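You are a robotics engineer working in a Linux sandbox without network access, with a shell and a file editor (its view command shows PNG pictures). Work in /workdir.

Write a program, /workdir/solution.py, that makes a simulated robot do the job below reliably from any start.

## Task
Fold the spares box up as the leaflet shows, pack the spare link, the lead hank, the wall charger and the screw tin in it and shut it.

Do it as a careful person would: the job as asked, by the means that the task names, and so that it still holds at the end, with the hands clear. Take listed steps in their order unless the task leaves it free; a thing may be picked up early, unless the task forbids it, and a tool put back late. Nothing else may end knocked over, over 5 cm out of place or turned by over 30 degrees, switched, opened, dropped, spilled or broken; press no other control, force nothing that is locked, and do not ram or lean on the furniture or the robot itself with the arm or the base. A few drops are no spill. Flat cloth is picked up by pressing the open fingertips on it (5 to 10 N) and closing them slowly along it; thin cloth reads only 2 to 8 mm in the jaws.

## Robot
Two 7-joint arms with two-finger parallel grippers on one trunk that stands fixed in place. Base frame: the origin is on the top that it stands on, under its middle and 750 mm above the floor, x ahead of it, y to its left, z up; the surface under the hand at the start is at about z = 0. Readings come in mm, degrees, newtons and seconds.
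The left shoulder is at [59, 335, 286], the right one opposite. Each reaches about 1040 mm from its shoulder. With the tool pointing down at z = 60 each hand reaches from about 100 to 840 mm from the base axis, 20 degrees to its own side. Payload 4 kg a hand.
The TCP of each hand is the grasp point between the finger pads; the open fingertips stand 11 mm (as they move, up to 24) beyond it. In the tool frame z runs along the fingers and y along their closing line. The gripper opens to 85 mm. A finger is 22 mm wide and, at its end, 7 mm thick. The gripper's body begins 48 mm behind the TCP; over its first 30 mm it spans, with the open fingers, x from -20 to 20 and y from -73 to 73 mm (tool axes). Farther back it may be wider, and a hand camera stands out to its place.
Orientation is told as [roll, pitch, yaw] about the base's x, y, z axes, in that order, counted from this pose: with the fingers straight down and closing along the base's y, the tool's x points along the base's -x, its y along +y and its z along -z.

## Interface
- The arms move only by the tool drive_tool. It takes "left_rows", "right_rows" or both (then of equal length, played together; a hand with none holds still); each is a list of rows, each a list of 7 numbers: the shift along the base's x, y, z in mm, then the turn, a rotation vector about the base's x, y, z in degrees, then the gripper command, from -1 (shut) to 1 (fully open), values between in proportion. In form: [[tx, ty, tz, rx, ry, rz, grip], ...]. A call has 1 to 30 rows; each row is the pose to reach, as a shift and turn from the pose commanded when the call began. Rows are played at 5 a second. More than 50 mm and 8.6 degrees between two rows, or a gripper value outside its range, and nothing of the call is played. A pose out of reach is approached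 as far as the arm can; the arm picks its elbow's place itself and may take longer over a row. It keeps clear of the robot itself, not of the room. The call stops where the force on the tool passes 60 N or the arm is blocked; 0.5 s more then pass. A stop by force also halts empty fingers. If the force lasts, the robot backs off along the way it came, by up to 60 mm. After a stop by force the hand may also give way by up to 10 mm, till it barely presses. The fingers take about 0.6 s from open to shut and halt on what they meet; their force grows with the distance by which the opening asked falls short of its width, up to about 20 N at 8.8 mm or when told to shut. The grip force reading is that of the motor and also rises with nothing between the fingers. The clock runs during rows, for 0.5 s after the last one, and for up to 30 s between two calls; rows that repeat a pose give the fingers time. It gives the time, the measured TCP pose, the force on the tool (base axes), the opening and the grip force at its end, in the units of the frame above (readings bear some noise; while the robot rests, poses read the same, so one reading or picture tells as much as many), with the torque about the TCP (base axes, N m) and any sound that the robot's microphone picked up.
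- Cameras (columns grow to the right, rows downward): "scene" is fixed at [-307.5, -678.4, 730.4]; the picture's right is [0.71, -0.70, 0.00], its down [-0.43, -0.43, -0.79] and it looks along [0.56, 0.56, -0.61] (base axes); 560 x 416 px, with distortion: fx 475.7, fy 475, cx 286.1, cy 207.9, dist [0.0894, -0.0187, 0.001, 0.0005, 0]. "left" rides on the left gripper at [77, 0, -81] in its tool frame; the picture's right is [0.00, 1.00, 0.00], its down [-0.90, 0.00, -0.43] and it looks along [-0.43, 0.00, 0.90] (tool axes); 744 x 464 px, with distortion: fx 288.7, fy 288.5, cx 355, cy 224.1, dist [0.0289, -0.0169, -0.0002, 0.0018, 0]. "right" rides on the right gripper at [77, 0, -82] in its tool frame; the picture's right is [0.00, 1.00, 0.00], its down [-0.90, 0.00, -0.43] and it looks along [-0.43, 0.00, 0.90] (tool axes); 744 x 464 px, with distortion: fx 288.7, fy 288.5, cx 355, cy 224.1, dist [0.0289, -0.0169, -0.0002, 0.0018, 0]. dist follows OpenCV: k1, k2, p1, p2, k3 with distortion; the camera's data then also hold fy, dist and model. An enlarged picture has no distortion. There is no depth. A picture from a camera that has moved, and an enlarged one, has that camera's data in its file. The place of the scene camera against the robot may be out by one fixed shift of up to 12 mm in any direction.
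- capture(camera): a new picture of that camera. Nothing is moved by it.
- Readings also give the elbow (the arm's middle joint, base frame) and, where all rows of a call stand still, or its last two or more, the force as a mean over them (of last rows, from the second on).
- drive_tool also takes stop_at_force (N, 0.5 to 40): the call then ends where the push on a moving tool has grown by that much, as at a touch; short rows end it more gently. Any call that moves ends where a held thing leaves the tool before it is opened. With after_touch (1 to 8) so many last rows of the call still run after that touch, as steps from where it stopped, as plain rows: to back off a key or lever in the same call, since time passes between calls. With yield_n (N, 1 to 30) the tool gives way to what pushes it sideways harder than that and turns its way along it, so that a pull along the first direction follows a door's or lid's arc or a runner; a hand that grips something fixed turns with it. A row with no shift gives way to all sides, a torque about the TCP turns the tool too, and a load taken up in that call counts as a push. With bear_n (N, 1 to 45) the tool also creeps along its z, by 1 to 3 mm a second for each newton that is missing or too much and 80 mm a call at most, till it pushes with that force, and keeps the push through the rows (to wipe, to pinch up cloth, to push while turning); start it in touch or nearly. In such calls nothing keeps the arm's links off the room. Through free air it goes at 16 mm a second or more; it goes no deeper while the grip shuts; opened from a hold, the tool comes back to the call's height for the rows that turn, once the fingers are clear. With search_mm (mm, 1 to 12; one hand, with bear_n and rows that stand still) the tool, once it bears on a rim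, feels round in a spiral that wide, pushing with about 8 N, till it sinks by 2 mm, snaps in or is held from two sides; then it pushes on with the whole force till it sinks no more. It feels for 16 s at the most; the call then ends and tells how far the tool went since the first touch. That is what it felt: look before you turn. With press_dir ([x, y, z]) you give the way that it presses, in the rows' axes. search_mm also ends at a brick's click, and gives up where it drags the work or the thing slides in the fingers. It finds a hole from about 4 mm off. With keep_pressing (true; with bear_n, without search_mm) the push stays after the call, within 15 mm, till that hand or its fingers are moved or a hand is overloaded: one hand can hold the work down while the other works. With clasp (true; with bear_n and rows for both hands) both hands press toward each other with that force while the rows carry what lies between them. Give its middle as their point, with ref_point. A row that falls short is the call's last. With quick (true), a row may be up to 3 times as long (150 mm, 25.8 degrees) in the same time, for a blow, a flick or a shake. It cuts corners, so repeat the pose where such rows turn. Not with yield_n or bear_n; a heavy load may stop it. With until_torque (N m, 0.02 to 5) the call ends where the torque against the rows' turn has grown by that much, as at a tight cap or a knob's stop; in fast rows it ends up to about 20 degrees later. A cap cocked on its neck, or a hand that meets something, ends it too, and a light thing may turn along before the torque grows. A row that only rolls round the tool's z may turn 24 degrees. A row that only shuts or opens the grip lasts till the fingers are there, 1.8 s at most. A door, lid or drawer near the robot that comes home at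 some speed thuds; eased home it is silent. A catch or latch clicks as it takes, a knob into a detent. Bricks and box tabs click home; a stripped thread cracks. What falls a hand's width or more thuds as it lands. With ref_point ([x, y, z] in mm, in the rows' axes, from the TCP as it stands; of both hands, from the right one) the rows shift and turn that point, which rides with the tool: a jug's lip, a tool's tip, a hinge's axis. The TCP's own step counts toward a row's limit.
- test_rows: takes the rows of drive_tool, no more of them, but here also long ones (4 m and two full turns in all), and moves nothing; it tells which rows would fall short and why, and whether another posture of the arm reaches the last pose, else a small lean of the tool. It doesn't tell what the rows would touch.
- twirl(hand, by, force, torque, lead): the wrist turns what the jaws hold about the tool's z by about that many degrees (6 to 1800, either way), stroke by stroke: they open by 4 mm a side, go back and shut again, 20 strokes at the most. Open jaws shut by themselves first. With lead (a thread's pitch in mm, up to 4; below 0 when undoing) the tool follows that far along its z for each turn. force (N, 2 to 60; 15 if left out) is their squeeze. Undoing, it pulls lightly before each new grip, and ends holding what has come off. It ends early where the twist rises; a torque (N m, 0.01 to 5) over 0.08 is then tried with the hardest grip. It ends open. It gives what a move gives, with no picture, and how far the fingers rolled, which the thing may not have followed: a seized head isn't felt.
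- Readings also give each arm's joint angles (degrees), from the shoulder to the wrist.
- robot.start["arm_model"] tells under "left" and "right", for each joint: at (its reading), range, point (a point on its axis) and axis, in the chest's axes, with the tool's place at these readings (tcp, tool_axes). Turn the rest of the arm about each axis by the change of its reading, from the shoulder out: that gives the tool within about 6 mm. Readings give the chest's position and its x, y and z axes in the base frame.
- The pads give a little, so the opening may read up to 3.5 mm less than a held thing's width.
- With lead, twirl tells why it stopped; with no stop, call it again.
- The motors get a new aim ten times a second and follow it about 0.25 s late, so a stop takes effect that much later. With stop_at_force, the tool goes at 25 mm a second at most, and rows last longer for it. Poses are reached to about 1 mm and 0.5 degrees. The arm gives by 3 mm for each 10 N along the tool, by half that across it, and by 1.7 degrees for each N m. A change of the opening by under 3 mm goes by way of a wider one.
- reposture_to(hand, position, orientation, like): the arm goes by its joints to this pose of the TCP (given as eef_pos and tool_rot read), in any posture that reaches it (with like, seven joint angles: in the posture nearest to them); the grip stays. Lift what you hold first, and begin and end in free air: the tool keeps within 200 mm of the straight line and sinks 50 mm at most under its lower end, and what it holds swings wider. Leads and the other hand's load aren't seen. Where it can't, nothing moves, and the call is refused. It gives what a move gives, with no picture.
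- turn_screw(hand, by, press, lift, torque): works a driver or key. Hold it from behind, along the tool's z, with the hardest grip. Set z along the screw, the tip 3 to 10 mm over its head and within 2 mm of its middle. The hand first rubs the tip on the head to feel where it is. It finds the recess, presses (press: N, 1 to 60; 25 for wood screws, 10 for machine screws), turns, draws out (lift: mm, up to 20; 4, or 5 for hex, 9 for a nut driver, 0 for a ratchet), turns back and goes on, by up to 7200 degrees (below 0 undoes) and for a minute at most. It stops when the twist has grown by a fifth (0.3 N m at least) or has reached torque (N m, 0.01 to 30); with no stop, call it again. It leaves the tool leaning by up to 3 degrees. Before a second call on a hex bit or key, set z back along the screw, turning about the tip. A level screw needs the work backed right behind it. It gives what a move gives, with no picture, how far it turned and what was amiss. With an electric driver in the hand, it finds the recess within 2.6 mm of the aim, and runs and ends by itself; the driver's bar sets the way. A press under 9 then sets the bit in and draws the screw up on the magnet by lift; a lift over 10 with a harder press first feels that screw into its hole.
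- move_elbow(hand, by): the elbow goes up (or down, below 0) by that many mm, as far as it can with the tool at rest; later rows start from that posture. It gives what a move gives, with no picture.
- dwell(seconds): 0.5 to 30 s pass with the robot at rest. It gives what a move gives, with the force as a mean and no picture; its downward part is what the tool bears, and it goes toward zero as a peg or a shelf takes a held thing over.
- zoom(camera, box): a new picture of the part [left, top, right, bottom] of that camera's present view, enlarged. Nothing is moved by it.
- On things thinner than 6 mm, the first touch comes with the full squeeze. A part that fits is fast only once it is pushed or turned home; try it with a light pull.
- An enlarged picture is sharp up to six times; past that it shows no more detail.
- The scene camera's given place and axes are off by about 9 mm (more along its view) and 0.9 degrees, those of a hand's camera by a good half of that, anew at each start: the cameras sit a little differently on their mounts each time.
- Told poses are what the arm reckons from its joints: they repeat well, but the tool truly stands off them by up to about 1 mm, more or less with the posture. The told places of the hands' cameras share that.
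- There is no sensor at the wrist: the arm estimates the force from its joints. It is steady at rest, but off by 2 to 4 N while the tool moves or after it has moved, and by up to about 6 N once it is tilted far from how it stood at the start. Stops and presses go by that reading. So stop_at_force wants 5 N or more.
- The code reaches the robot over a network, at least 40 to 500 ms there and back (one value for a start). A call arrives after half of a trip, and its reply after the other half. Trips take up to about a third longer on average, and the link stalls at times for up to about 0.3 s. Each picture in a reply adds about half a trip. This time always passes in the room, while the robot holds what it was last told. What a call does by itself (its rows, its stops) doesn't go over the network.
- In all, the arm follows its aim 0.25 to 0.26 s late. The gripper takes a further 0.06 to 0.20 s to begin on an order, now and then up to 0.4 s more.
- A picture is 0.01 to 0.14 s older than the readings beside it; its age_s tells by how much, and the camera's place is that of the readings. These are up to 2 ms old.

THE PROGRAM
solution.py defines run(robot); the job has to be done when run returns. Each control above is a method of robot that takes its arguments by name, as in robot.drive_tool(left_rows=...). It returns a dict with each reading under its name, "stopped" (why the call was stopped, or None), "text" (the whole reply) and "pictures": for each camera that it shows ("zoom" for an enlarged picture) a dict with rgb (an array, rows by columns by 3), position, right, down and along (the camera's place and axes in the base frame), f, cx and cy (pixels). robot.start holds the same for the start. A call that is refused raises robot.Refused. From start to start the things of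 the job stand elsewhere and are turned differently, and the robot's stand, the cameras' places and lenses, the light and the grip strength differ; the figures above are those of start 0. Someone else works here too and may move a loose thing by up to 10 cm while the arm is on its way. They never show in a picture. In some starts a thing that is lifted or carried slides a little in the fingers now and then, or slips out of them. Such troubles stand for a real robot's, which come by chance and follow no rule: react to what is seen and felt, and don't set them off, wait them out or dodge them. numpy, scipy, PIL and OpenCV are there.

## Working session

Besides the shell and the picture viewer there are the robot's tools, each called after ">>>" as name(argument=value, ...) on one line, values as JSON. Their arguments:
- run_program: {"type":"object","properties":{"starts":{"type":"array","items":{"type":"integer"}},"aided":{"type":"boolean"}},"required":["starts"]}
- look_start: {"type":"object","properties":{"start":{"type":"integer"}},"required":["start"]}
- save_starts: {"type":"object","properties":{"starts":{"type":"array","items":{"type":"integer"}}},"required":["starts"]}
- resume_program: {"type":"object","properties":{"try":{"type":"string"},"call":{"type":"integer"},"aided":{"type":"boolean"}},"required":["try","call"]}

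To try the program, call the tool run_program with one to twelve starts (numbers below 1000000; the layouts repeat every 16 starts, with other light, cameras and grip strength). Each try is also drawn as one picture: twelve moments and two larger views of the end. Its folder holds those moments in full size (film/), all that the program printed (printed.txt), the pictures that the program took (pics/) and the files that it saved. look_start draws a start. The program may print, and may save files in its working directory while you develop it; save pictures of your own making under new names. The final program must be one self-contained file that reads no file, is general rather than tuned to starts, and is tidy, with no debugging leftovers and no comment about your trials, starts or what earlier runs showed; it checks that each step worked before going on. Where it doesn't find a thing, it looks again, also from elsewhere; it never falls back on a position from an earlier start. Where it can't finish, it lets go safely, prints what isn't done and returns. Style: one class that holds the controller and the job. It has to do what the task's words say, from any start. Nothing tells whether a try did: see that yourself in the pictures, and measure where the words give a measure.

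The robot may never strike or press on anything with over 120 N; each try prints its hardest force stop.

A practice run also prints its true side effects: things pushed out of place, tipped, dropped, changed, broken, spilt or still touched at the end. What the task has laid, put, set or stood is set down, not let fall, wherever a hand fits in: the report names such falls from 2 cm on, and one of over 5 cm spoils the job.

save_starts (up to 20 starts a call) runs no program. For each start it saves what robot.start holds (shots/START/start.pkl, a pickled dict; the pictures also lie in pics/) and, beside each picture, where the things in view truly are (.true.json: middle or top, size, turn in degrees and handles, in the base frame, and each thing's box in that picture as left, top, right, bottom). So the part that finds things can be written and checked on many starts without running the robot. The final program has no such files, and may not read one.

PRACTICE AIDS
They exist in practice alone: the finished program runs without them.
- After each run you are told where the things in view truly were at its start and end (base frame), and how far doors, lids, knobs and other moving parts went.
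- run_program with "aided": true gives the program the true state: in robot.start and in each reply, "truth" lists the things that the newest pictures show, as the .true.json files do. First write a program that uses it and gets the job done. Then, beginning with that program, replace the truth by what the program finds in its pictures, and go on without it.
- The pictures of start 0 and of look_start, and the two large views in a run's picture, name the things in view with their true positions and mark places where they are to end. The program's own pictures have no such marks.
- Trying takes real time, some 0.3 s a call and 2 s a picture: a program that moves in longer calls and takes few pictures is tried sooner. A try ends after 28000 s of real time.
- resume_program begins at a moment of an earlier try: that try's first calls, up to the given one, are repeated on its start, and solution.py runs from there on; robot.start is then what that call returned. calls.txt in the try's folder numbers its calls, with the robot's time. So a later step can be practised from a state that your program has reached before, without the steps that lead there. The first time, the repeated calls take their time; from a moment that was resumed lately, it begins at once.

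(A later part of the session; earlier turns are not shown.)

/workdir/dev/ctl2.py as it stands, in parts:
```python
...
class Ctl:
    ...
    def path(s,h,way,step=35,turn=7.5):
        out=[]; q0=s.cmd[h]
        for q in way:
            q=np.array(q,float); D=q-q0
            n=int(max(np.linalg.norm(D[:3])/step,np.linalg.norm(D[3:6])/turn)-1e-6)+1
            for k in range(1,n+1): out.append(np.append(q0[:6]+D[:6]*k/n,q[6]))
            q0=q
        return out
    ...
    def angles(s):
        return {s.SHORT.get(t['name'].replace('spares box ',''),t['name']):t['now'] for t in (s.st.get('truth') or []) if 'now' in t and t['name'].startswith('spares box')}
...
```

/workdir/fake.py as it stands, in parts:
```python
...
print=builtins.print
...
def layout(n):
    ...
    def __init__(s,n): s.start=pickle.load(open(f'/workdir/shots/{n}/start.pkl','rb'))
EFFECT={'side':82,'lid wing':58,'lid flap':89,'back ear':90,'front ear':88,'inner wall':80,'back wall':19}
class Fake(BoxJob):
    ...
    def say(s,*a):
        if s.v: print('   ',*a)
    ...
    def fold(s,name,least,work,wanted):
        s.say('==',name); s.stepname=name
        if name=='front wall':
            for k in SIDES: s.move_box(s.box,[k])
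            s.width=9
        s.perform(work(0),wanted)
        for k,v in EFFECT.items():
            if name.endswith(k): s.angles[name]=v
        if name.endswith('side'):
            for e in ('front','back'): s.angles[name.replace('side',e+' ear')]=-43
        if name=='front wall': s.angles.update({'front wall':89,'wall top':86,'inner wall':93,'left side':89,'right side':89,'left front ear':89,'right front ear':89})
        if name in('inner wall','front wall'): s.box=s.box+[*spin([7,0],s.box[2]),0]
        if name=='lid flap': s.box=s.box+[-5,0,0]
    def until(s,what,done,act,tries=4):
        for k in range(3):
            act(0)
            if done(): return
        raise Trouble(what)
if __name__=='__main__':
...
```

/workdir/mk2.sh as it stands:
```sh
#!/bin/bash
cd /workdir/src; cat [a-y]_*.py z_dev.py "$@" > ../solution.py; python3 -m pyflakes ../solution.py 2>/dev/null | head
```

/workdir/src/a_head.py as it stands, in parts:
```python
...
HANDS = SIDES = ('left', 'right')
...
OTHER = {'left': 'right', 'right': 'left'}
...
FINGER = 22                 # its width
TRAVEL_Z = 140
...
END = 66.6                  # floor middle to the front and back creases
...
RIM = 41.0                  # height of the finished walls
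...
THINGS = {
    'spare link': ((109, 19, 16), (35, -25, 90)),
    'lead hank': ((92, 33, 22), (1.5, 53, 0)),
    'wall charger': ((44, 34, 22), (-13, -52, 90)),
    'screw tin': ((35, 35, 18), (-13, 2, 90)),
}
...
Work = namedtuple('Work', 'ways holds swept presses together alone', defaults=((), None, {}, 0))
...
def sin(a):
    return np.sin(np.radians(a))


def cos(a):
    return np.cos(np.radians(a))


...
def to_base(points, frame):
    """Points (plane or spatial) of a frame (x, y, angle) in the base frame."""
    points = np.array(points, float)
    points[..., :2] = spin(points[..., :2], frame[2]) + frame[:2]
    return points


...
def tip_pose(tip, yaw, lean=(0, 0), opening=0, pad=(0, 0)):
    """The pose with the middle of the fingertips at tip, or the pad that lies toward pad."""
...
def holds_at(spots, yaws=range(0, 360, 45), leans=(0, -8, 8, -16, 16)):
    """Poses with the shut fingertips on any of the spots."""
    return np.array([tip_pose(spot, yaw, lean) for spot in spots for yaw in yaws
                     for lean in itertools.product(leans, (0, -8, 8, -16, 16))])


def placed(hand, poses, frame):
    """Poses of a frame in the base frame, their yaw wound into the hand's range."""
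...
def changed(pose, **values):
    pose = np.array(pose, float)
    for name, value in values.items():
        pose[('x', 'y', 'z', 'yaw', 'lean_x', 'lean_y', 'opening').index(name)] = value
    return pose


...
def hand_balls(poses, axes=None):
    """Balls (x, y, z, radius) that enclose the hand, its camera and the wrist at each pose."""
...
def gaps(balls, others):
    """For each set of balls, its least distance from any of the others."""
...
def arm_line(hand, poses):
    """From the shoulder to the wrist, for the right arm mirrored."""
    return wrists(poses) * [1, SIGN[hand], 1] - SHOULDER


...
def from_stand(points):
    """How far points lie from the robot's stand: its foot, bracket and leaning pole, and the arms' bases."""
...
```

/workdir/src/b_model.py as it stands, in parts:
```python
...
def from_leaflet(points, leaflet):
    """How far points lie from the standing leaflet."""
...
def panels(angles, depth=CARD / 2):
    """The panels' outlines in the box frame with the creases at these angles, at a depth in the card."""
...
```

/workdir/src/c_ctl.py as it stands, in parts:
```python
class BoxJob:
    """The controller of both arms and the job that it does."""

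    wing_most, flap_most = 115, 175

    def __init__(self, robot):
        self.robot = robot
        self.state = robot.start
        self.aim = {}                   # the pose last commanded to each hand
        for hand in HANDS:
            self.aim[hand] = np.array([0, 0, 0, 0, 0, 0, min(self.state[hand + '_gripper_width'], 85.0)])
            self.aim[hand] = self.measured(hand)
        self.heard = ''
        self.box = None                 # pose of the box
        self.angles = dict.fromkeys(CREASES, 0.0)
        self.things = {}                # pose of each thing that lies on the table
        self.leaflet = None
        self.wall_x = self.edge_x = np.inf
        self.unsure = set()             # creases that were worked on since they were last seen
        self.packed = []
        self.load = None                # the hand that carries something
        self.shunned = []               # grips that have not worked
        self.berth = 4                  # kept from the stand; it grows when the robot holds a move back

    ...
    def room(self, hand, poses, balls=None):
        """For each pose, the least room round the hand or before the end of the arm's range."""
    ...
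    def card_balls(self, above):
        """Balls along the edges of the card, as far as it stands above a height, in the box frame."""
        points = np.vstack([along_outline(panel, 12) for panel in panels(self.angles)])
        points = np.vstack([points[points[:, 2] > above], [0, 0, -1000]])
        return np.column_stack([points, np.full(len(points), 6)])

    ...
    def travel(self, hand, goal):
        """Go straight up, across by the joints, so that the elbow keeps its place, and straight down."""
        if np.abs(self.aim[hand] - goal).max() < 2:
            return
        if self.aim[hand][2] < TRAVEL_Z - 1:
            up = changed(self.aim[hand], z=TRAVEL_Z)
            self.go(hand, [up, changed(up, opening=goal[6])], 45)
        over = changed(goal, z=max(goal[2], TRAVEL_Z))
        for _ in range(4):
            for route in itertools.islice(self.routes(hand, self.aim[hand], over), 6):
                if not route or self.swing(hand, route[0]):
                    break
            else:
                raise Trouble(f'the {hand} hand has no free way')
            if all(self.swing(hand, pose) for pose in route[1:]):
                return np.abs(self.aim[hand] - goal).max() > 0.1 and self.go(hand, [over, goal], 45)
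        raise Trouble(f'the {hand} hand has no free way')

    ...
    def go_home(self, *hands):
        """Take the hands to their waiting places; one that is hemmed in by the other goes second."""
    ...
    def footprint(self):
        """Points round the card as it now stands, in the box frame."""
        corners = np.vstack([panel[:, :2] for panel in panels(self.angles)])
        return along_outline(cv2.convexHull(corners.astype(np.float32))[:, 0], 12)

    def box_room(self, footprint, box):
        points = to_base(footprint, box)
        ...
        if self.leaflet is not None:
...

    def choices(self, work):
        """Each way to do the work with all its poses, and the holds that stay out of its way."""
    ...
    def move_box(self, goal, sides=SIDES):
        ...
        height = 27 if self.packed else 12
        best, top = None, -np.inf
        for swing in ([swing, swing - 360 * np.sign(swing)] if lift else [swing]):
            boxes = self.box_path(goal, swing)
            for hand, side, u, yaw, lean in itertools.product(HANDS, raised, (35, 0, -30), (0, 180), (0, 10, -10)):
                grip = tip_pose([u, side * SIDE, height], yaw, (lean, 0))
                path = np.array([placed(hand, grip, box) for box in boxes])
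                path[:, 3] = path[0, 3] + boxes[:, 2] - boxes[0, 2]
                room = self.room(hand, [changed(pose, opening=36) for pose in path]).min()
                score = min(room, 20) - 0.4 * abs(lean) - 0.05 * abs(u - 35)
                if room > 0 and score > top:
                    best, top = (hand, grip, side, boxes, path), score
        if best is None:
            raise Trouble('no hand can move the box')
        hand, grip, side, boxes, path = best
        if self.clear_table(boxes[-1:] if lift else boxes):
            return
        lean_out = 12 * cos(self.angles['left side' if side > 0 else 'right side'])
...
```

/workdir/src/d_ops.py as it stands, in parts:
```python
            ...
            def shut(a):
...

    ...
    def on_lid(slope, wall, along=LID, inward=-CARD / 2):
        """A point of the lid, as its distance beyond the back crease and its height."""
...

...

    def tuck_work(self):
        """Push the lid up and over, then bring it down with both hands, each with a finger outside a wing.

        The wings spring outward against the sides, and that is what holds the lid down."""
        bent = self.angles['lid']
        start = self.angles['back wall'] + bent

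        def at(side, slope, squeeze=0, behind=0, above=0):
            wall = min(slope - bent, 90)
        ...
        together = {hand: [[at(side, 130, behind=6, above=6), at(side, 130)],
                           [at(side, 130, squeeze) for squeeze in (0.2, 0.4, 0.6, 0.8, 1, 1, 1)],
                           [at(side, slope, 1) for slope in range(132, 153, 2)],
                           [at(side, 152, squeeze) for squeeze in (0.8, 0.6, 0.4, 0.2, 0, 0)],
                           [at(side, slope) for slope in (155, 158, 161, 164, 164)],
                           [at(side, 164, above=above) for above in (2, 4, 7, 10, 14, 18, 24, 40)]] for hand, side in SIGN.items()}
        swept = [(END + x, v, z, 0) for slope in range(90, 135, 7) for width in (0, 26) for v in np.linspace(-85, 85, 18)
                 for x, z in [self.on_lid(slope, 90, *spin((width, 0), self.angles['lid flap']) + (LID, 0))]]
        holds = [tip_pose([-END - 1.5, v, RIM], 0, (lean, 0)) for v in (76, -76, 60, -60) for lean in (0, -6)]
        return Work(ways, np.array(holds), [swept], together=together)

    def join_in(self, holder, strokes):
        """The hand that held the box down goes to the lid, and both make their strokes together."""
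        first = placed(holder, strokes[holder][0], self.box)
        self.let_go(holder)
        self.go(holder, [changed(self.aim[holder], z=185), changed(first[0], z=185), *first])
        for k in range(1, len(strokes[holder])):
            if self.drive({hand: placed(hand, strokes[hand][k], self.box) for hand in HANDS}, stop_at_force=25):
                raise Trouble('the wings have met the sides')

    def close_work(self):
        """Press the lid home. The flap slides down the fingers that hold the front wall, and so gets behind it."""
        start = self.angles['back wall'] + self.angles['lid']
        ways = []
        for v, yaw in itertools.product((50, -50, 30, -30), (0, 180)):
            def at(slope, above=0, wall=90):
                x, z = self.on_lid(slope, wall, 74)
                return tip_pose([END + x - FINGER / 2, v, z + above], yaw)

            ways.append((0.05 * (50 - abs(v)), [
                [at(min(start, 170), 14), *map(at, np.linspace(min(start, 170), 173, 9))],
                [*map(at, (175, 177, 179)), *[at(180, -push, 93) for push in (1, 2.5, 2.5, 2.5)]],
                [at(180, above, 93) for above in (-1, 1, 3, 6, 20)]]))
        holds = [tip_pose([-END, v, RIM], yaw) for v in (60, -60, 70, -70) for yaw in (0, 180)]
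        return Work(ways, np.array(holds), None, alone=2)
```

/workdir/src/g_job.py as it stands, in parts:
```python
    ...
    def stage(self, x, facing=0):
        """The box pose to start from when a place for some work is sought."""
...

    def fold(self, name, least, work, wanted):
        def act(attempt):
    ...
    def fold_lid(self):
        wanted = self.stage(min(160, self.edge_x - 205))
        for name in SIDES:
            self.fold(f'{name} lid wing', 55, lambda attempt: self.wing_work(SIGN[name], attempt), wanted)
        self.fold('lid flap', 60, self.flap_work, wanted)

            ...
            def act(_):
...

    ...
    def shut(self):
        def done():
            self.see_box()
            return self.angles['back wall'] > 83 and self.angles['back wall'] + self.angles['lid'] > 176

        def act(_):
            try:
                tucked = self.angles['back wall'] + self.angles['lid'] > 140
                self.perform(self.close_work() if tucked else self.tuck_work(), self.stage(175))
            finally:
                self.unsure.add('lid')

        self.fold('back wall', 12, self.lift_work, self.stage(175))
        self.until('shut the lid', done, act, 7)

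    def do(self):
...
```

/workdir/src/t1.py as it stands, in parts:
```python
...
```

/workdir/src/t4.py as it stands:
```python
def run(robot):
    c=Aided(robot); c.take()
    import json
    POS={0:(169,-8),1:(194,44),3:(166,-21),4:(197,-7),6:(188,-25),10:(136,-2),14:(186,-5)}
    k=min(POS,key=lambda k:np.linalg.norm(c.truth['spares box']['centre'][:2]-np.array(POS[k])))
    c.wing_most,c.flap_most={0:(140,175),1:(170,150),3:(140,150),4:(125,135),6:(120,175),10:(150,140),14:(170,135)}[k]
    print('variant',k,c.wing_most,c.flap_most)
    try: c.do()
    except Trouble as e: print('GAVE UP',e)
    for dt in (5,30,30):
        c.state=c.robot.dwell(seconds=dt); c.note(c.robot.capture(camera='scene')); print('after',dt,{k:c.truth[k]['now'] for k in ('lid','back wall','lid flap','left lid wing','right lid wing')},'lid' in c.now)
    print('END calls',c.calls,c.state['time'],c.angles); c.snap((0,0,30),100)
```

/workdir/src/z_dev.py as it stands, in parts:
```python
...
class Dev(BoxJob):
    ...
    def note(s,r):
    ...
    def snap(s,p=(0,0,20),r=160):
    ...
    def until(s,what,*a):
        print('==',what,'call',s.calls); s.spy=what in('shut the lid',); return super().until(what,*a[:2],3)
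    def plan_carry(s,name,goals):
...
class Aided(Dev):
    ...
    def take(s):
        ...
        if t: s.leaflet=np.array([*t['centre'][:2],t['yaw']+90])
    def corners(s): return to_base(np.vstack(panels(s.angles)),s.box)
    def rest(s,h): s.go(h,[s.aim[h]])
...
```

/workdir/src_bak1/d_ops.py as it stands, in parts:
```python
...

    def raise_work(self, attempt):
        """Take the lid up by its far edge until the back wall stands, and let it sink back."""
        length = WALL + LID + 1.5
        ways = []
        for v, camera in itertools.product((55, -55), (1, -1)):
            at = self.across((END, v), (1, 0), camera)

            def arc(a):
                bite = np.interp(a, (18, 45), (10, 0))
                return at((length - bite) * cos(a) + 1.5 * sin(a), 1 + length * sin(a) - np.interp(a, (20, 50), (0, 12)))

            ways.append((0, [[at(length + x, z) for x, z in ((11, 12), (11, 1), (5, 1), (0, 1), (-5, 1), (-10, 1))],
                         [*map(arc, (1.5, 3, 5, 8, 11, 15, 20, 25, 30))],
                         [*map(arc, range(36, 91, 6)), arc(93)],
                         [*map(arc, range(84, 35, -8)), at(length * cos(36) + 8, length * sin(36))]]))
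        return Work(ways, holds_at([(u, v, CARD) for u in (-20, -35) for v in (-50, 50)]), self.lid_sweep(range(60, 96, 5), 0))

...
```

View /workdir/runs/073_start6/film.png

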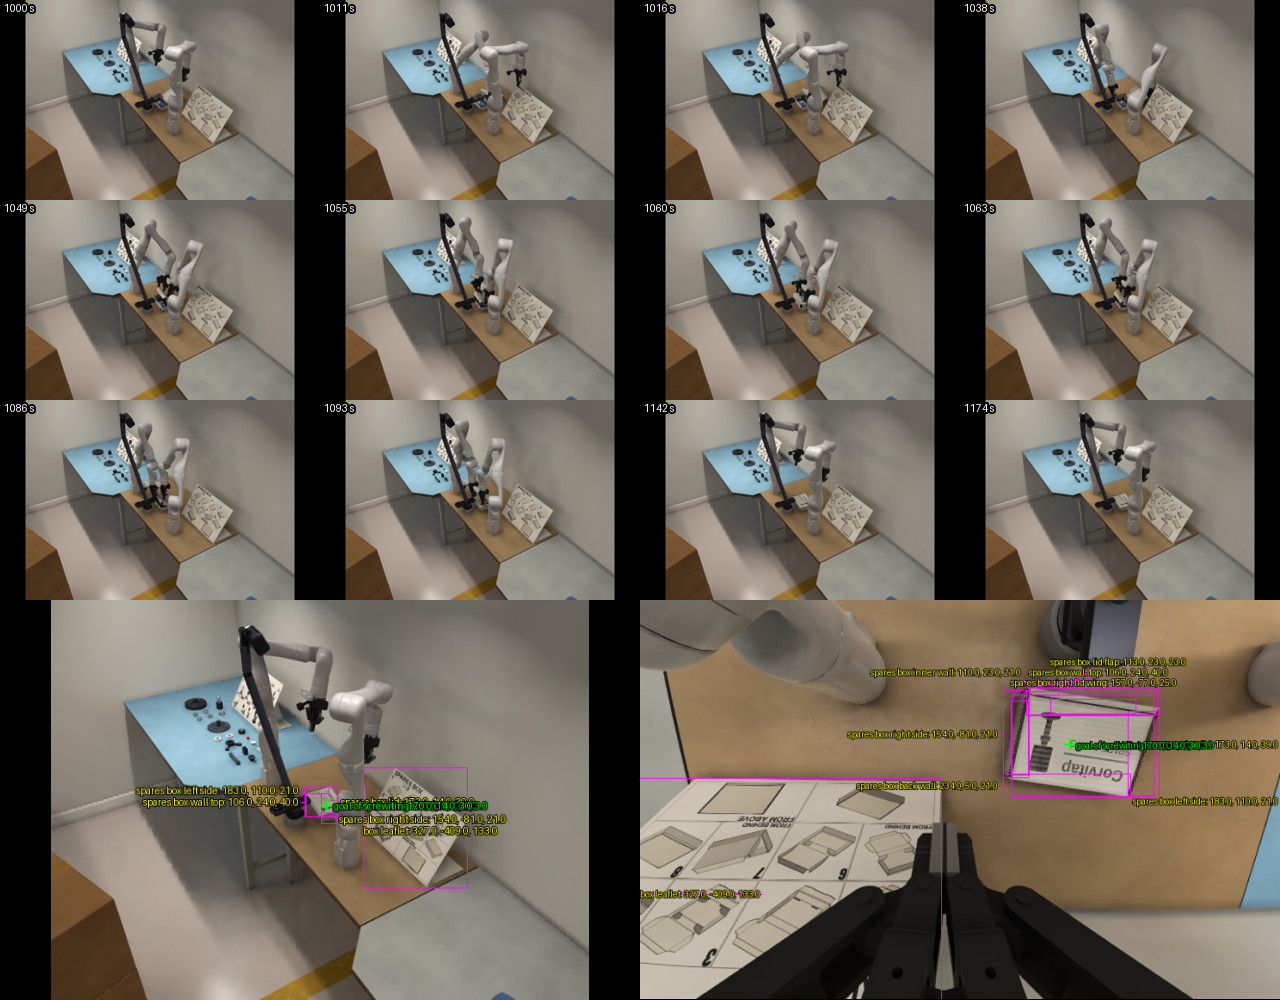

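```bash
cd /workdir; cp -r src src_bak5; grep -v swing runs/067_start6/log.txt | sed -n '/fold the left lid wing/,/pack the spare link/p;/fold the back wall/,/fold the lid call/p' | cut -c1-200; python3 - <<'E'
import sys; sys.path.insert(0,'/workdir')
from fake import *
for n in range(16): b,t,l=layout(n); print(n,np.round(b),l)
E
```

```text
== fold the left lid wing call 256
  cast left start [176.   97.7  30.4   0.    0.    4.8  60. ] hold [165.  -50.   27.1 135.    0.    0.    0. ] press None box [224.9  40.7  -0. ] cpu 0.2
 592 r p(165,-50,126) e(-0,0,-1) F(-1,-2,0) w0 g21   >> 
 594 r p(165,-50,27) e(-0,-0,7) F(-2,-5,17) w0 g16   >> 
 595 r p(165,-50,27) e(-0,-0,12) F(-5,-8,28) w0 g16   >> 
 600 l p(176,98,31) e(-0,-0,0) F(-1,-1,-0) w60 g0   >> 
 604 l p(176,90,20) e(0,13,0) F(0,21,2) w65 g11   >> 
 606 l p(176,83,38) e(-0,10,1) F(-3,17,5) w64 g9   >> WL=39
 607 l p(176,104,26) e(0,-0,0) F(-1,1,1) w46 g0   >> WL=16
 609 l p(176,75,42) e(-0,3,-0) F(-0,5,0) w47 g2   >> WL=82
 612 l p(176,64,39) e(0,2,2) F(-2,5,6) w47 g2   >> WL=116
 614 l p(176,84,67) e(-0,-1,0) F(1,1,-1) w46 g0   >> WL=59
 616 l p(176,85,140) e(0,1,0) F(2,2,-0) w0 g21   >> 
 620 r p(164,-48,140) e(-0,-0,0) F(1,-1,1) w0 g20   >> 
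  seen {'h1': 89.2, 'h2': 87.3, 'h3': 91.7, 'SL': 88.9, 'eLF': 89.5, 'eLB': 89.7, 'WL': 58.8, 'SR': 88.9, 'eRF': 89.5, 'eRB': 89.9}
== fold the right lid wing call 277
  cast right start [176.  -97.7  30.4   0.    0.   -4.8  60. ] hold [165.   50.   27.1 225.    0.    0.    0. ] press None box [225.1  38.7  -0. ] cpu 0.2
 654 l p(165,50,126) e(0,-0,-1) F(-1,0,1) w0 g21   >> 
 656 l p(164,50,26) e(-1,0,6) F(-5,3,16) w0 g16   >> 
 657 l p(164,50,26) e(-1,0,12) F(-7,5,30) w0 g16   >> 
 663 r p(175,-98,30) e(-1,-0,-1) F(1,-2,1) w60 g0   >> 
 666 r p(177,-90,20) e(1,-13,0) F(-0,-21,6) w65 g12   >> 
 668 r p(177,-84,37) e(1,-11,-0) F(1,-17,4) w64 g10   >> WR=35
 670 r p(176,-104,25) e(0,0,-0) F(0,-1,0) w46 g0   >> WR=14
 672 r p(177,-76,43) e(1,-3,1) F(-0,-8,2) w48 g2   >> WR=80
 675 r p(177,-64,40) e(1,-2,3) F(-1,-8,8) w48 g3   >> WR=114
 677 r p(176,-85,66) e(-0,0,-0) F(-0,-3,-0) w46 g0   >> WR=58
 679 r p(176,-85,140) e(-0,0,0) F(-0,-1,1) w0 g21   >> 
 684 l p(164,49,140) e(-0,0,-0) F(0,-1,-0) w0 g21   >> 
  seen {'h1': 89.2, 'h2': 87.2, 'h3': 91.7, 'SL': 88.9, 'eLF': 89.5, 'eLB': 89.7, 'WL': 58.7, 'SR': 88.9, 'eRF': 89.5, 'eRB': 89.9, 'WR': 57.6}
== fold the lid flap call 301
  move box [225.9  40.3   0. ] -> [160.  35.   0.]
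 709 l p(35,-99,136) e(0,0,-0) F(-2,0,-0) w36 g0   >> 
 710 l p(35,-100,36) e(-0,-0,-0) F(0,0,0) w36 g0   >> 
 712 l p(35,-96,36) e(-0,0,-0) F(-0,2,0) w3 g21   >> 
 715 l p(-32,-102,36) e(-1,-0,-1) F(0,0,-2) w3 g21   >>  box[159.5  35.1   0.1]
 716 l p(35,-100,36) e(0,-0,-1) F(-2,1,-1) w36 g0   >> 
 718 l p(35,-99,140) e(-0,0,0) F(-0,2,-1) w0 g21   >> 
  cast left start [234.9  30.   30.4 -90.    4.8   0.   60. ] hold [156.7 -53.3  26.7   0.   -8.   -8.    0. ] press None box [159.7  35.3   0.3] cpu 1.5
 729 r p(156,-54,126) e(-0,-0,-0) F(-1,-2,1) w0 g20   >> 
 731 r p(157,-53,28) e(0,1,8) F(-2,-4,22) w0 g15   >> 
 732 r p(157,-53,27) e(0,1,12) F(-2,-6,32) w0 g16   >> 
 749 l p(235,30,30) e(0,-0,-0) F(-1,2,-0) w60 g0   >> 
 753 l p(218,35,21) e(13,5,2) F(19,9,1) w64 g10   >> flap=2 box[153.3  28.4   3. ]
 755 l p(212,34,41) e(8,4,3) F(12,9,5) w63 g7   >> flap=42 box[151.4  25.9   3.8]
 756 l p(241,31,25) e(-0,1,-0) F(-1,1,-0) w46 g0   >> flap=16
 758 l p(213,29,47) e(5,-1,3) F(6,-0,2) w48 g4   >> flap=68
 761 l p(187,28,26) e(2,-2,5) F(1,1,10) w48 g3   >> flap=172
 763 l p(220,30,68) e(-0,0,0) F(-1,2,-1) w46 g0   >> flap=90
 765 l p(220,30,140) e(-0,0,0) F(-0,0,-0) w0 g20   >> 
 782 r p(161,-53,140) e(-0,1,0) F(-1,-1,-1) w0 g20   >> 
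  seen {'h1': 89.2, 'h2': 86.9, 'h3': 91.8, 'flap': 90.4, 'SL': 88.8, 'eLF': 89.5, 'eLB': 89.6, 'WL': 58.7, 'SR': 89.4, 'eRF': 89.5, 'eRB': 89.8, 'WR': 57.6}
== pack the spare link call 333
== fold the back wall call 410
  cast left start [228.5  55.   66.3  90.   -0.1  -0.   30. ] hold [-64.6 -80.   65.1 270.    0.    0.    0. ] press None box [152.4  25.6   3.8] cpu 1.0
 959 r p(-65,-80,65) e(-0,0,7) F(-1,-5,21) w0 g16   >> 
 960 r p(-65,-80,65) e(0,0,11) F(-1,-6,32) w0 g16   >> 
 969 l p(229,55,66) e(0,-0,0) F(-1,0,-2) w30 g0   >> 
 972 l p(228,55,37) e(-0,-0,0) F(-2,1,-1) w3 g21   >> 
 976 l p(104,56,178) e(1,1,3) F(4,4,7) w3 g22   >> BW=56 flap=56 lid=16
 978 l p(196,55,104) e(-0,0,-0) F(-1,-1,-0) w3 g21   >> BW=24 flap=90 lid=2
 980 l p(184,55,131) e(-0,-0,0) F(1,1,1) w36 g0   >> 
 982 l p(183,55,140) e(-0,-0,0) F(-0,2,-2) w0 g21   >> 
 992 r p(-65,-81,140) e(0,-0,0) F(-0,-0,-0) w0 g20   >> 
  seen {'h1': 89.2, 'h2': 86.9, 'h3': 92.0, 'BW': np.float64(22.3), 'flap': 89.4, 'SL': 88.8, 'eLF': 89.4, 'eLB': 89.6, 'WL': 58.6, 'SR': 89.3, 'eRF': 89.5, 'eRB': 89.8, 'WR': 57.5}
== fold the lid call 433
0 [169.  -8.   4.] [ 352. -424.   -1.]
1 [195.  44.  -0.] [ 340. -305.   -2.]
2 [161.  -3. 181.] [-200.  400.    0.]
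3 [166. -21. 176.] [-200.  400.    0.]
4 [197.  -7. -12.] [ 357. -409.    8.]
5 [164. -36.   4.] [ 358. -374.    2.]
6 [188. -25.  11.] [ 327. -409.   -1.]
7 [188.   3.  10.] [ 358. -408.    0.]
8 [165. -33.   9.] [ 346. -382.   10.]
9 [200. -16.  -6.] [ 368. -372.    3.]
10 [136.  -2. 182.] [-200.  400.    0.]
11 [146.  15.   7.] [ 359. -401.   -3.]
12 [139. -44.  -1.] [ 350. -401.    1.]
13 [190. -43.  20.] [ 318. -416.   -2.]
14 [186.  -5. 174.] [-200.  400.    0.]
15 [132. -29.  -4.] [ 368. -401.   -1.]
```

```bash
cd /workdir; python3 - <<'E'
p='src/d_ops.py'; s=open(p).read()
s=s.replace('''        holds = [tip_pose([-END - 1.5, v, RIM], 0, (lean, 0)) for v in (76, -76, 60, -60) for lean in (0, -6)]
''','''        holds = [tip_pose([-END - 1.5 * cos(yaw) + 2.5 * abs(sin(yaw)), side * v, RIM], yaw, (lean, side * out))
                 for side, v, yaw, lean, out in itertools.product((1, -1), (60, 78), range(-90, 91, 45), (0, -6, 6), (0, 8))]
''')
s=s.replace('''        holds = [tip_pose([-END, v, RIM], yaw) for v in (60, -60, 70, -70) for yaw in (0, 180)]''','''        holds = [tip_pose([-END, v, RIM], yaw, (0, lean)) for v in (60, -60, 72, -72) for yaw in (0, 180) for lean in (0, 6, -6)]''')
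open(p,'w').write(s)
p='fake.py'; s=open(p).read()
s=s.replace('''    def until(s,what,done,act,tries=4):
''','''    def until(s,what,done,act,tries=4):
        if what=='shut the lid':
            s.stepname='tuck'; s.say('== tuck'); act(0); s.angles.update({'back wall':88,'lid':63,'left lid wing':86,'right lid wing':86}); s.box=s.box-[6,0,0]
            s.stepname='close'; s.say('== close'); act(0); return
''')
open(p,'w').write(s)
open('/tmp/chk.py','w').write('''import sys; sys.path.insert(0,'/workdir')
from fake import *
np.set_printoptions(suppress=True,precision=1,linewidth=200)
for n,box in ((6,[152,27,3.9]),(1,[153,90,3]),(1,[160,80,0]),(3,[132,35,0]),(5,[155,30,0])):
    c=Fake(n); c.angles.update({'front wall':89,'wall top':89,'inner wall':90,'left side':89,'right side':89,'left front ear':89,'right front ear':89,'left back ear':90,'right back ear':90,'back wall':0,'lid':0,'lid flap':90,'left lid wing':52,'right lid wing':52})
    c.box=np.array(box,float); c.things={}; c.packed=list(THINGS); print('layout',n)
    c.go_home()
    try: c.shut()
    except Trouble as e: print('TROUBLE',e)
    for k,v in c.worst.items():
        if v[0]<dict(err=-1,lim=5,post=50,arms=112,dev=-180,sink=-30,j2=-15).get(k,450): print('      ',k,*v,flush=True)
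''')
E
./mk2.sh t1.py; python3 /tmp/chk.py
```

```text
layout 6
    == back wall
    cast left [228.6  55.   66.1  90.    0.    0.   30. ] [-64.6 -80.   65.1 270.    0.    0.    0. ] None 0.8s
    == tuck
    move [152.   27.    3.9] -> [175.  15.  -8.]
    cast right [246.3 -78.8  22.1   0.    0.    0.   63.5] [-70.6  60.   65.    0.   -6.    0.    0. ] None 0.3s
    == close
    cast right [ -8.4 -50.  114.8   0.    0.    0.    0. ] [-66.6  60.   65.1   0.    0.    0.    0. ] None 0.0s
layout 1
    == back wall
    cast left [228.6 -30.   66.1 -90.    0.    0.   30. ] [-61.3 -86.6  64.  180.    8.  -16.    0. ] None 0.8s
    == tuck
TROUBLE there is no room to work on the box
       lim 0 back wall left [303.  68. 152. 273. -36.  -2.   0.] [ 126.   31.   67.  136.   17.   17. -175.]
layout 1
    == back wall
    cast left [228.6  30.   66.1 -90.    0.    0.   30. ] [-64.6 -80.   65.1 180.    0.    0.    0. ] None 0.8s
    == tuck
TROUBLE there is no room to work on the box
       lim 0 back wall left [308. 110. 152. 270. -36.   0.   0.] [ 127.   28.   74.  144.   26.    9. -175.]
layout 3
    == back wall
    cast right [228.6 -55.   66.1 -90.    0.    0.   30. ] [-68.   55.   64.9   0.   -8.    0.    0. ] None 0.7s
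    == tuck
    move [132.  35.   0.] -> [195.  15.   0.]
    cast right [246.3 -78.8  22.1   0.    0.    0.   63.5] [-70.6  60.   65.    0.   -6.    0.    0. ] None 0.3s
    == close
    cast left [ -8.4  50.  114.8   0.    0.    0.    0. ] [-66.6 -60.   65.1   0.    0.    0.    0. ] None 0.0s
layout 5
    == back wall
    cast left [228.6  55.   66.1  90.    0.    0.   30. ] [-64.6 -80.   65.1 270.    0.    0.    0. ] None 0.7s
    == tuck
    move [155.  30.   0.] -> [175. -15.   8.]
    cast left [246.3  78.8  22.1   0.   -0.   -0.   63.5] [-70.6 -60.   65.    0.   -6.    0.    0. ] None 0.7s
    == close
    cast left [ -8.4  50.  114.8   0.    0.    0.    0. ] [-66.6 -60.   65.1   0.    0.    0.    0. ] None 0.0s
```

```bash
cd /workdir; cat > /tmp/chk2.py <<'E'
import sys; sys.path.insert(0,'/workdir')
from fake import *
np.set_printoptions(suppress=True,precision=0,linewidth=200)
c=Fake(1); c.angles.update({'front wall':89,'wall top':89,'inner wall':90,'left side':89,'right side':89,'left front ear':89,'right front ear':89,'left back ear':90,'right back ear':90,'back wall':22,'lid':0,'lid flap':90,'left lid wing':52,'right lid wing':52})
w=c.tuck_work(); ch=c.choices(w)
for k in ch: print(len(k[3]),k[3][:, [1,3,4,5]].tolist() if len(k[3])<40 else '')
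def parts(hand,poses):
    poses=np.atleast_2d(poses); b=hand_balls(poses); line=arm_line(hand,poses); span=np.linalg.norm(line,axis=1)
    return np.array([(from_stand(b)-4-b[...,3]).min(),(490-b[...,0]-b[...,3]).min(),(from_leaflet(b,c.leaflet)-b[...,3]).min(),(span-248).min(),c.room(hand,poses).min()])
for box in ([175,60,0],[175,75,0],[175,45,0],[185,60,8],[175,75,8],[175,60,-8],[190,60,0]):
    box=np.array(box,float); print(box,'box room',c.box_room(c.footprint(),box).round())
    for h in HANDS: print('  together',h,parts(h,placed(h,np.vstack(w.together[h]),box)))
    for k,h in zip(ch,HANDS):
        H=placed(OTHER[h],k[3],box); r=c.room(OTHER[h],H)
        print('  push',h,parts(h,placed(h,k[2],box)),'hold',k[3][r.argmax()],parts(OTHER[h],H[r.argmax()]))
E
python3 /tmp/chk2.py
```

```text
13 [[63.35163968758762, 0.0, -6.0, 8.0], [81.35163968758762, -45.0, -6.0, 8.0], [81.35163968758762, 0.0, -6.0, 8.0], [-60.0, 0.0, -6.0, 0.0], [-63.35163968758762, 0.0, -6.0, -8.0], [-63.3577813404778, 45.0, 0.0, -8.0], [-63.35163968758762, 45.0, -6.0, -8.0], [-78.0, 0.0, -6.0, 0.0], [-81.35163968758762, 0.0, -6.0, -8.0], [-78.0, 45.0, 0.0, 0.0], [-81.3577813404778, 45.0, 0.0, -8.0], [-78.0, 45.0, -6.0, 0.0], [-81.35163968758762, 45.0, -6.0, -8.0]]
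13 [[63.3577813404778, -45.0, 0.0, 8.0], [63.35163968758762, -45.0, -6.0, 8.0], [60.0, 0.0, -6.0, 0.0], [63.35163968758762, 0.0, -6.0, 8.0], [78.0, -45.0, 0.0, 0.0], [81.3577813404778, -45.0, 0.0, 8.0], [78.0, -45.0, -6.0, 0.0], [81.35163968758762, -45.0, -6.0, 8.0], [78.0, 0.0, -6.0, 0.0], [81.35163968758762, 0.0, -6.0, 8.0], [-63.35163968758762, 0.0, -6.0, -8.0], [-81.35163968758762, 0.0, -6.0, -8.0], [-81.35163968758762, 45.0, -6.0, -8.0]]
[175.  60.   0.] box room 44.0
  together left [ 83. 126. 183. -31. -31.]
  together right [ 69. 126.  53.  54.  51.]
  push left [117.  10. 157.  72.  10.] hold [-71.  63.  65.   0.  -6.   8.   0.] [ 57. 333. 242. 255.  57.]
  push right [102.  10.   1. 148.   1.] hold [-71. -81.  65.   0.  -6.  -8.   0.] [ -8. 333. 149. 155.  -8.]
[175.  75.   0.] box room 59.0
  together left [ 71. 126. 197. -39. -39.]
  together right [ 69. 126.  64.  66.  52.]
  push left [106.  10. 172.  64.  10.] hold [-71.  63.  65.   0.  -6.   8.   0.] [ 55. 333. 252. 270.  55.]
  push right [ 99.  10.  16. 159.  10.] hold [-68. -81.  65.  45.  -6.  -8.   0.] [ -9. 338. 140. 141.  -9.]
[175.  45.   0.] box room 29.0
  together left [ 95. 126. 169. -22. -22.]
  together right [ 70. 126.  43.  42.  42.]
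  push left [128.  10. 143.  80.  10.] hold [-71.  81.  65.   0.  -6.   8.   0.] [ 59. 333. 244. 258.  59.]
  push right [108.  10. -14. 137. -14.] hold [-71. -81.  65.   0.  -6.  -8.   0.] [  6. 333. 144. 170.   6.]
[185.  60.   8.] box room 55.0
  together left [ 82. 132. 190. -39. -39.]
  together right [ 81. 104.  51.  73.  41.]
  push left [110.  13. 171.  59.  13.] hold [-71.  81.  65.   0.  -6.   8.   0.] [ 65. 335. 243. 258.  65.]
  push right [127.  -9.  22. 176.  -9.] hold [-71. -81.  65.   0.  -6.  -8.   0.] [ 24. 309. 127. 170.  24.]
[175.  75.   8.] box room 71.0
  together left [ 64. 142. 208. -54. -54.]
  together right [ 75. 114.  68.  80.  43.]
  push left [ 92.  23. 187.  44.  19.] hold [-71.  63.  65.   0.  -6.   8.   0.] [ 59. 343. 246. 255.  59.]
  push right [114.   1.  37. 181.   1.] hold [-71. -81.  65.   0.  -6.  -8.   0.] [  6. 319. 142. 154.   6.]
[175.  60.  -8.] box room 20.0
  together left [ 89. 114. 173. -14. -14.]
  together right [ 58. 142.  56.  43.  43.]
  push left [132.   1. 128.  92.   1.] hold [-71.  63.  65.   0.  -6.   8.   0.] [ 58. 322. 246. 269.  58.]
  push right [ 87.  23. -27. 127. -27.] hold [-68. -81.  65.  45.  -6.  -8.   0.] [-14. 351. 154. 140. -14.]
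[190.  60.   0.] box room 45.0
  together left [ 92. 111. 178. -21. -21.]
  together right [ 77. 111.  43.  61.  43.]
  push left [128.  -5. 155.  83.  -5.] hold [-71.  63.  65.   0.  -6.   8.   0.] [ 64. 318. 231. 256.  64.]
  push right [117.  -5.   1. 158.  -5.] hold [-68. -81.  65.  45.  -6.  -8.   0.] [  5. 323. 123. 156.   5.]
```

```bash
cd /workdir; python3 - <<'E'
p='src/d_ops.py'; s=open(p).read()
s=s.replace('''    def tuck_work(self):''','''    def raise_work(self, attempt):
        """Push the lifted lid upright from behind; it springs back half way."""
        start, bent = self.angles['back wall'], self.angles['lid']
        ways = []
        for v in (55, -55, 25, -25):
            def at(wall, behind=0):
                x, z = self.on_lid(wall + bent, wall)
                return tip_pose([END + x + FINGER / 2 + behind, v, max(z - 36, 6)], 0)

            ways.append((0, [[at(start, 14), *map(at, np.linspace(start, 90, 16))], [*map(at, range(82, 41, -8)), at(42, 6)]]))
        return Work(ways, holds_at([(-END + 2, v, RIM) for v in (80, -80, 55, -55)]))

    def tuck_work(self):''')
s=s.replace('''        holds = [tip_pose([-END - 1.5 * cos(yaw) + 2.5 * abs(sin(yaw)), side * v, RIM], yaw, (lean, side * out))
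                 for side, v, yaw, lean, out in itertools.product((1, -1), (60, 78), range(-90, 91, 45), (0, -6, 6), (0, 8))]
''','''        holds = [tip_pose([-END - 1.5, v, RIM], 0, (-6, 0)) for v in (60, -60, 76, -76)]
''')
s=s.replace('''        holds = [tip_pose([-END, v, RIM], yaw, (0, lean)) for v in (60, -60, 72, -72) for yaw in (0, 180) for lean in (0, 6, -6)]''','''        holds = [tip_pose([-END, v, RIM], 0) for v in (60, -60, 72, -72)]''')
s=s.replace("changed(self.aim[holder], z=185), changed(first[0], z=185)","changed(self.aim[holder], z=self.height), changed(first[0], z=self.height)")
open(p,'w').write(s)
p='src/c_ctl.py'; s=open(p).read()
s=s.replace("    wing_most, flap_most = 115, 175\n","    wing_most, flap_most = 102, 175\n")
s=s.replace("TRAVEL_Z","self.height")
s=s.replace("        self.berth = 4 ","        self.height = TRAVEL_Z          # at which the hands pass over the box\n        self.berth = 4 ")
s=s.replace('''                room = self.room(hand, [changed(pose, opening=36) for pose in path]).min()
''','''                from_lid = gaps(hand_balls([changed(grip, z=z, opening=36) for z in range(50, 200, 25)]), self.card_balls(66)).min()
                room = min(self.room(hand, [changed(pose, opening=36) for pose in path]).min(), from_lid + 4)
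''')
open(p,'w').write(s)
p='src/g_job.py'; s=open(p).read()
s=s.replace("TRAVEL_Z","self.height")
s=s.replace('''self.tuck_work(), self.stage(175))''','''self.tuck_work(), self.stage(215))''')
s=s.replace('''        self.until('shut the lid', done, act, 7)''','''        self.height = TRAVEL_Z + 65
        self.fold('back wall', 40, self.raise_work, self.stage(165))
        self.until('shut the lid', done, act, 7)''')
s=s.replace("lid wing', 55,","lid wing', 40,")
open(p,'w').write(s)
p='fake.py'; s=open(p).read()
s=s.replace("        if name=='lid flap':","        if least==40 and name=='back wall': s.angles[name]=50; s.angles['lid']=3\n        if name=='lid flap':").replace("'lid wing':58","'lid wing':51")
open(p,'w').write(s)
E
./mk2.sh t1.py; python3 /tmp/chk.py
```

```text
layout 6
    == back wall
    cast left [228.6  55.   66.1  90.    0.    0.   30. ] [-64.6 -80.   65.1 270.    0.    0.    0. ] None 0.8s
    == back wall
    cast left [244.3  55.   40.6   0.    0.    0.    0. ] [-67.9  51.7  64.7 270.   -8.   -8.    0. ] None 0.3s
    == tuck
    move [152.   27.    3.9] -> [215.  35.   0.]
    cast left [193.2  78.8 101.4   0.   -0.   -0.   63.5] [-70.6 -60.   65.    0.   -6.    0.    0. ] None 0.3s
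    == close
    cast left [ -8.4  50.  114.8   0.    0.    0.    0. ] [-66.6 -60.   65.1   0.    0.    0.    0. ] None 0.0s
layout 1
    == back wall
    cast left [228.6 -30.   66.1 -90.    0.    0.   30. ] [-61.3 -86.6  64.  180.    8.  -16.    0. ] None 0.8s
    == back wall
    cast left [244.3  55.   40.6   0.    0.    0.    0. ] [-67.9  51.7  64.7   0.   -8.   -8.    0. ] None 0.3s
    == tuck
    move [153.  90.   3.] -> [215.  75.  -8.]
    cast left [193.2  78.8 101.4   0.   -0.   -0.   63.5] [-70.6 -60.   65.    0.   -6.    0.    0. ] None 0.3s
    == close
    cast left [ -8.4  50.  114.8   0.    0.    0.    0. ] [-66.6 -60.   65.1   0.    0.    0.    0. ] None 0.0s
       lim 0 back wall left [303.  68. 152. 273. -36.  -2.   0.] [ 126.   31.   67.  136.   17.   17. -175.]
layout 1
    == back wall
    cast left [228.6  30.   66.1 -90.    0.    0.   30. ] [-64.6 -80.   65.1 180.    0.    0.    0. ] None 0.8s
    == back wall
    cast left [244.3  55.   40.6   0.    0.    0.    0. ] [-64.6  48.3  64.2   0.    0.  -16.    0. ] None 0.3s
    == tuck
    move [160.  80.   0.] -> [215.  75.  -8.]
    cast left [193.2  78.8 101.4   0.   -0.   -0.   63.5] [-70.6 -60.   65.    0.   -6.    0.    0. ] None 0.3s
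    == close
    cast left [ -8.4  50.  114.8   0.    0.    0.    0. ] [-66.6 -60.   65.1   0.    0.    0.    0. ] None 0.0s
       lim 0 back wall left [308. 110. 152. 270. -36.   0.   0.] [ 127.   28.   74.  144.   26.    9. -175.]
layout 3
    == back wall
    cast right [228.6 -55.   66.1 -90.    0.    0.   30. ] [-68.   55.   64.9   0.   -8.    0.    0. ] None 0.7s
    == back wall
    cast left [244.3  55.   40.6   0.    0.    0.    0. ] [-67.9  51.7  64.7 315.   -8.   -8.    0. ] None 0.3s
    == tuck
    move [132.  35.   0.] -> [215.  35.   0.]
    cast left [193.2  78.8 101.4   0.   -0.   -0.   63.5] [-70.6 -60.   65.    0.   -6.    0.    0. ] None 0.3s
    == close
    cast left [ -8.4  50.  114.8   0.    0.    0.    0. ] [-66.6 -60.   65.1   0.    0.    0.    0. ] None 0.0s
       post 37 back wall right [ 64.  87. 205. -45.  -8.  -8.   0.] [ 66.  21. -39. 108.  29.  53.  15.]
layout 5
    == back wall
    cast left [228.6  55.   66.1  90.    0.    0.   30. ] [-64.6 -80.   65.1 270.    0.    0.    0. ] None 0.7s
    == back wall
    cast left [244.3 -25.   40.6   0.    0.    0.    0. ] [-64.6 -80.   65.1 135.    0.    0.    0. ] None 0.3s
    == tuck
    move [155.  30.   0.] -> [215.  35.   0.]
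    cast left [193.2  78.8 101.4   0.   -0.   -0.   63.5] [-70.6 -60.   65.    0.   -6.    0.    0. ] None 0.3s
    == close
    cast left [ -8.4  50.  114.8   0.    0.    0.    0. ] [-66.6 -60.   65.1   0.    0.    0.    0. ] None 0.0s
```

```bash
cd /workdir; python3 - <<'E'
p='src/d_ops.py'; s=open(p).read()
s=s.replace("        for v in (55, -55, 25, -25):\n            def at(wall, behind=0):","        for v in (0, 30, -30):\n            def at(wall, behind=0):")
s=s.replace("ways.append((0, [[at(start, 14), *map(at, np.linspace(start, 90, 16))]","ways.append((abs(v) / 4, [[at(start, 14), *map(at, np.linspace(start, 90, 16))]")
open(p,'w').write(s)
p='src/z_dev.py'; s=open(p).read()
s=s.replace("    def corners(s): return to_base(np.vstack(panels(s.angles)),s.box)","    def corners(s): return to_base(np.vstack(panels(s.angles)+(panels({**s.angles,'back wall':60,'lid':10})+panels({**s.angles,'back wall':70,'lid':50}) if s.packed[3:] else [])),s.box)")
s=s.replace("s.spy=what in('shut the lid',)","s.spy=False")
open(p,'w').write(s)
open('src/t4.py','w').write('''def run(robot):
    c=Aided(robot); c.take()
    try: c.do()
    except Trouble as e: print('GAVE UP',e)
    for dt in (5,30):
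        c.state=c.robot.dwell(seconds=dt); c.note(c.robot.capture(camera='scene')); print('after',dt,{k:c.truth[k]['now'] for k in ('lid','back wall','lid flap','left lid wing','right lid wing')},'lid' in c.now)
    print('END calls',c.calls,c.state['time'],c.angles); c.snap((0,0,30),100)
''')
E
./mk2.sh t4.py; python3 /tmp/chk.py | grep -A1 "back wall" | grep -v "==\|--" | cut -c1-150; cat sm.sh
```

```text
    cast left [228.6  55.   66.1  90.    0.    0.   30. ] [-64.6 -80.   65.1 270.    0.    0.    0. ] None 0.8s
    cast left [244.3   0.   40.6   0.    0.    0.    0. ] [-64.6 -55.   65.1 135.    0.    0.    0. ] None 0.3s
    cast left [228.6 -30.   66.1 -90.    0.    0.   30. ] [-61.3 -86.6  64.  180.    8.  -16.    0. ] None 0.8s
    cast left [244.3   0.   40.6   0.    0.    0.    0. ] [-61.3 -58.3  64.7 180.    8.   -8.    0. ] None 0.2s
       lim 0 back wall left [303.  68. 152. 273. -36.  -2.   0.] [ 126.   31.   67.  136.   17.   17. -175.]
layout 1
    cast left [228.6  30.   66.1 -90.    0.    0.   30. ] [-64.6 -80.   65.1 180.    0.    0.    0. ] None 0.7s
    cast left [244.3   0.   40.6   0.    0.    0.    0. ] [-64.6 -55.   65.1  45.    0.    0.    0. ] None 0.2s
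       lim 0 back wall left [308. 110. 152. 270. -36.   0.   0.] [ 127.   28.   74.  144.   26.    9. -175.]
layout 3
    cast right [228.6 -55.   66.1 -90.    0.    0.   30. ] [-68.   55.   64.9   0.   -8.    0.    0. ] None 0.6s
    cast right [244.3   0.   40.6   0.    0.    0.    0. ] [-64.6  55.   65.1   0.    0.    0.    0. ] None 0.2s
    cast left [228.6  55.   66.1  90.    0.    0.   30. ] [-64.6 -80.   65.1 270.    0.    0.    0. ] None 0.7s
    cast right [244.3   0.   40.6   0.    0.    0.    0. ] [-64.6  55.   65.1   0.    0.    0.    0. ] None 0.2s
#!/bin/bash
# summary of a run number
for d in /workdir/runs/$1_start*; do echo -n "#### ${d##*_}: "; grep -E "^==|While|GAVE|END|REFUSED|click|Traceback|Error" $d/log.txt $d/printed.txt -h | cut -c1-110 | sed -E 's/ call [0-9]+//; s/== (fold|pack) the //; s/.*click.*/CLICK/; s/While trying to [a-z ]*: /!/; s/\{.*//' | uniq -c | sed -E 's/^ *1 //; s/^ *//' | tr '\n' '|' | sed -E 's/(left|right) (side|back ear|front ear|lid wing)\|/./g' | cut -c1-700; echo; done
```

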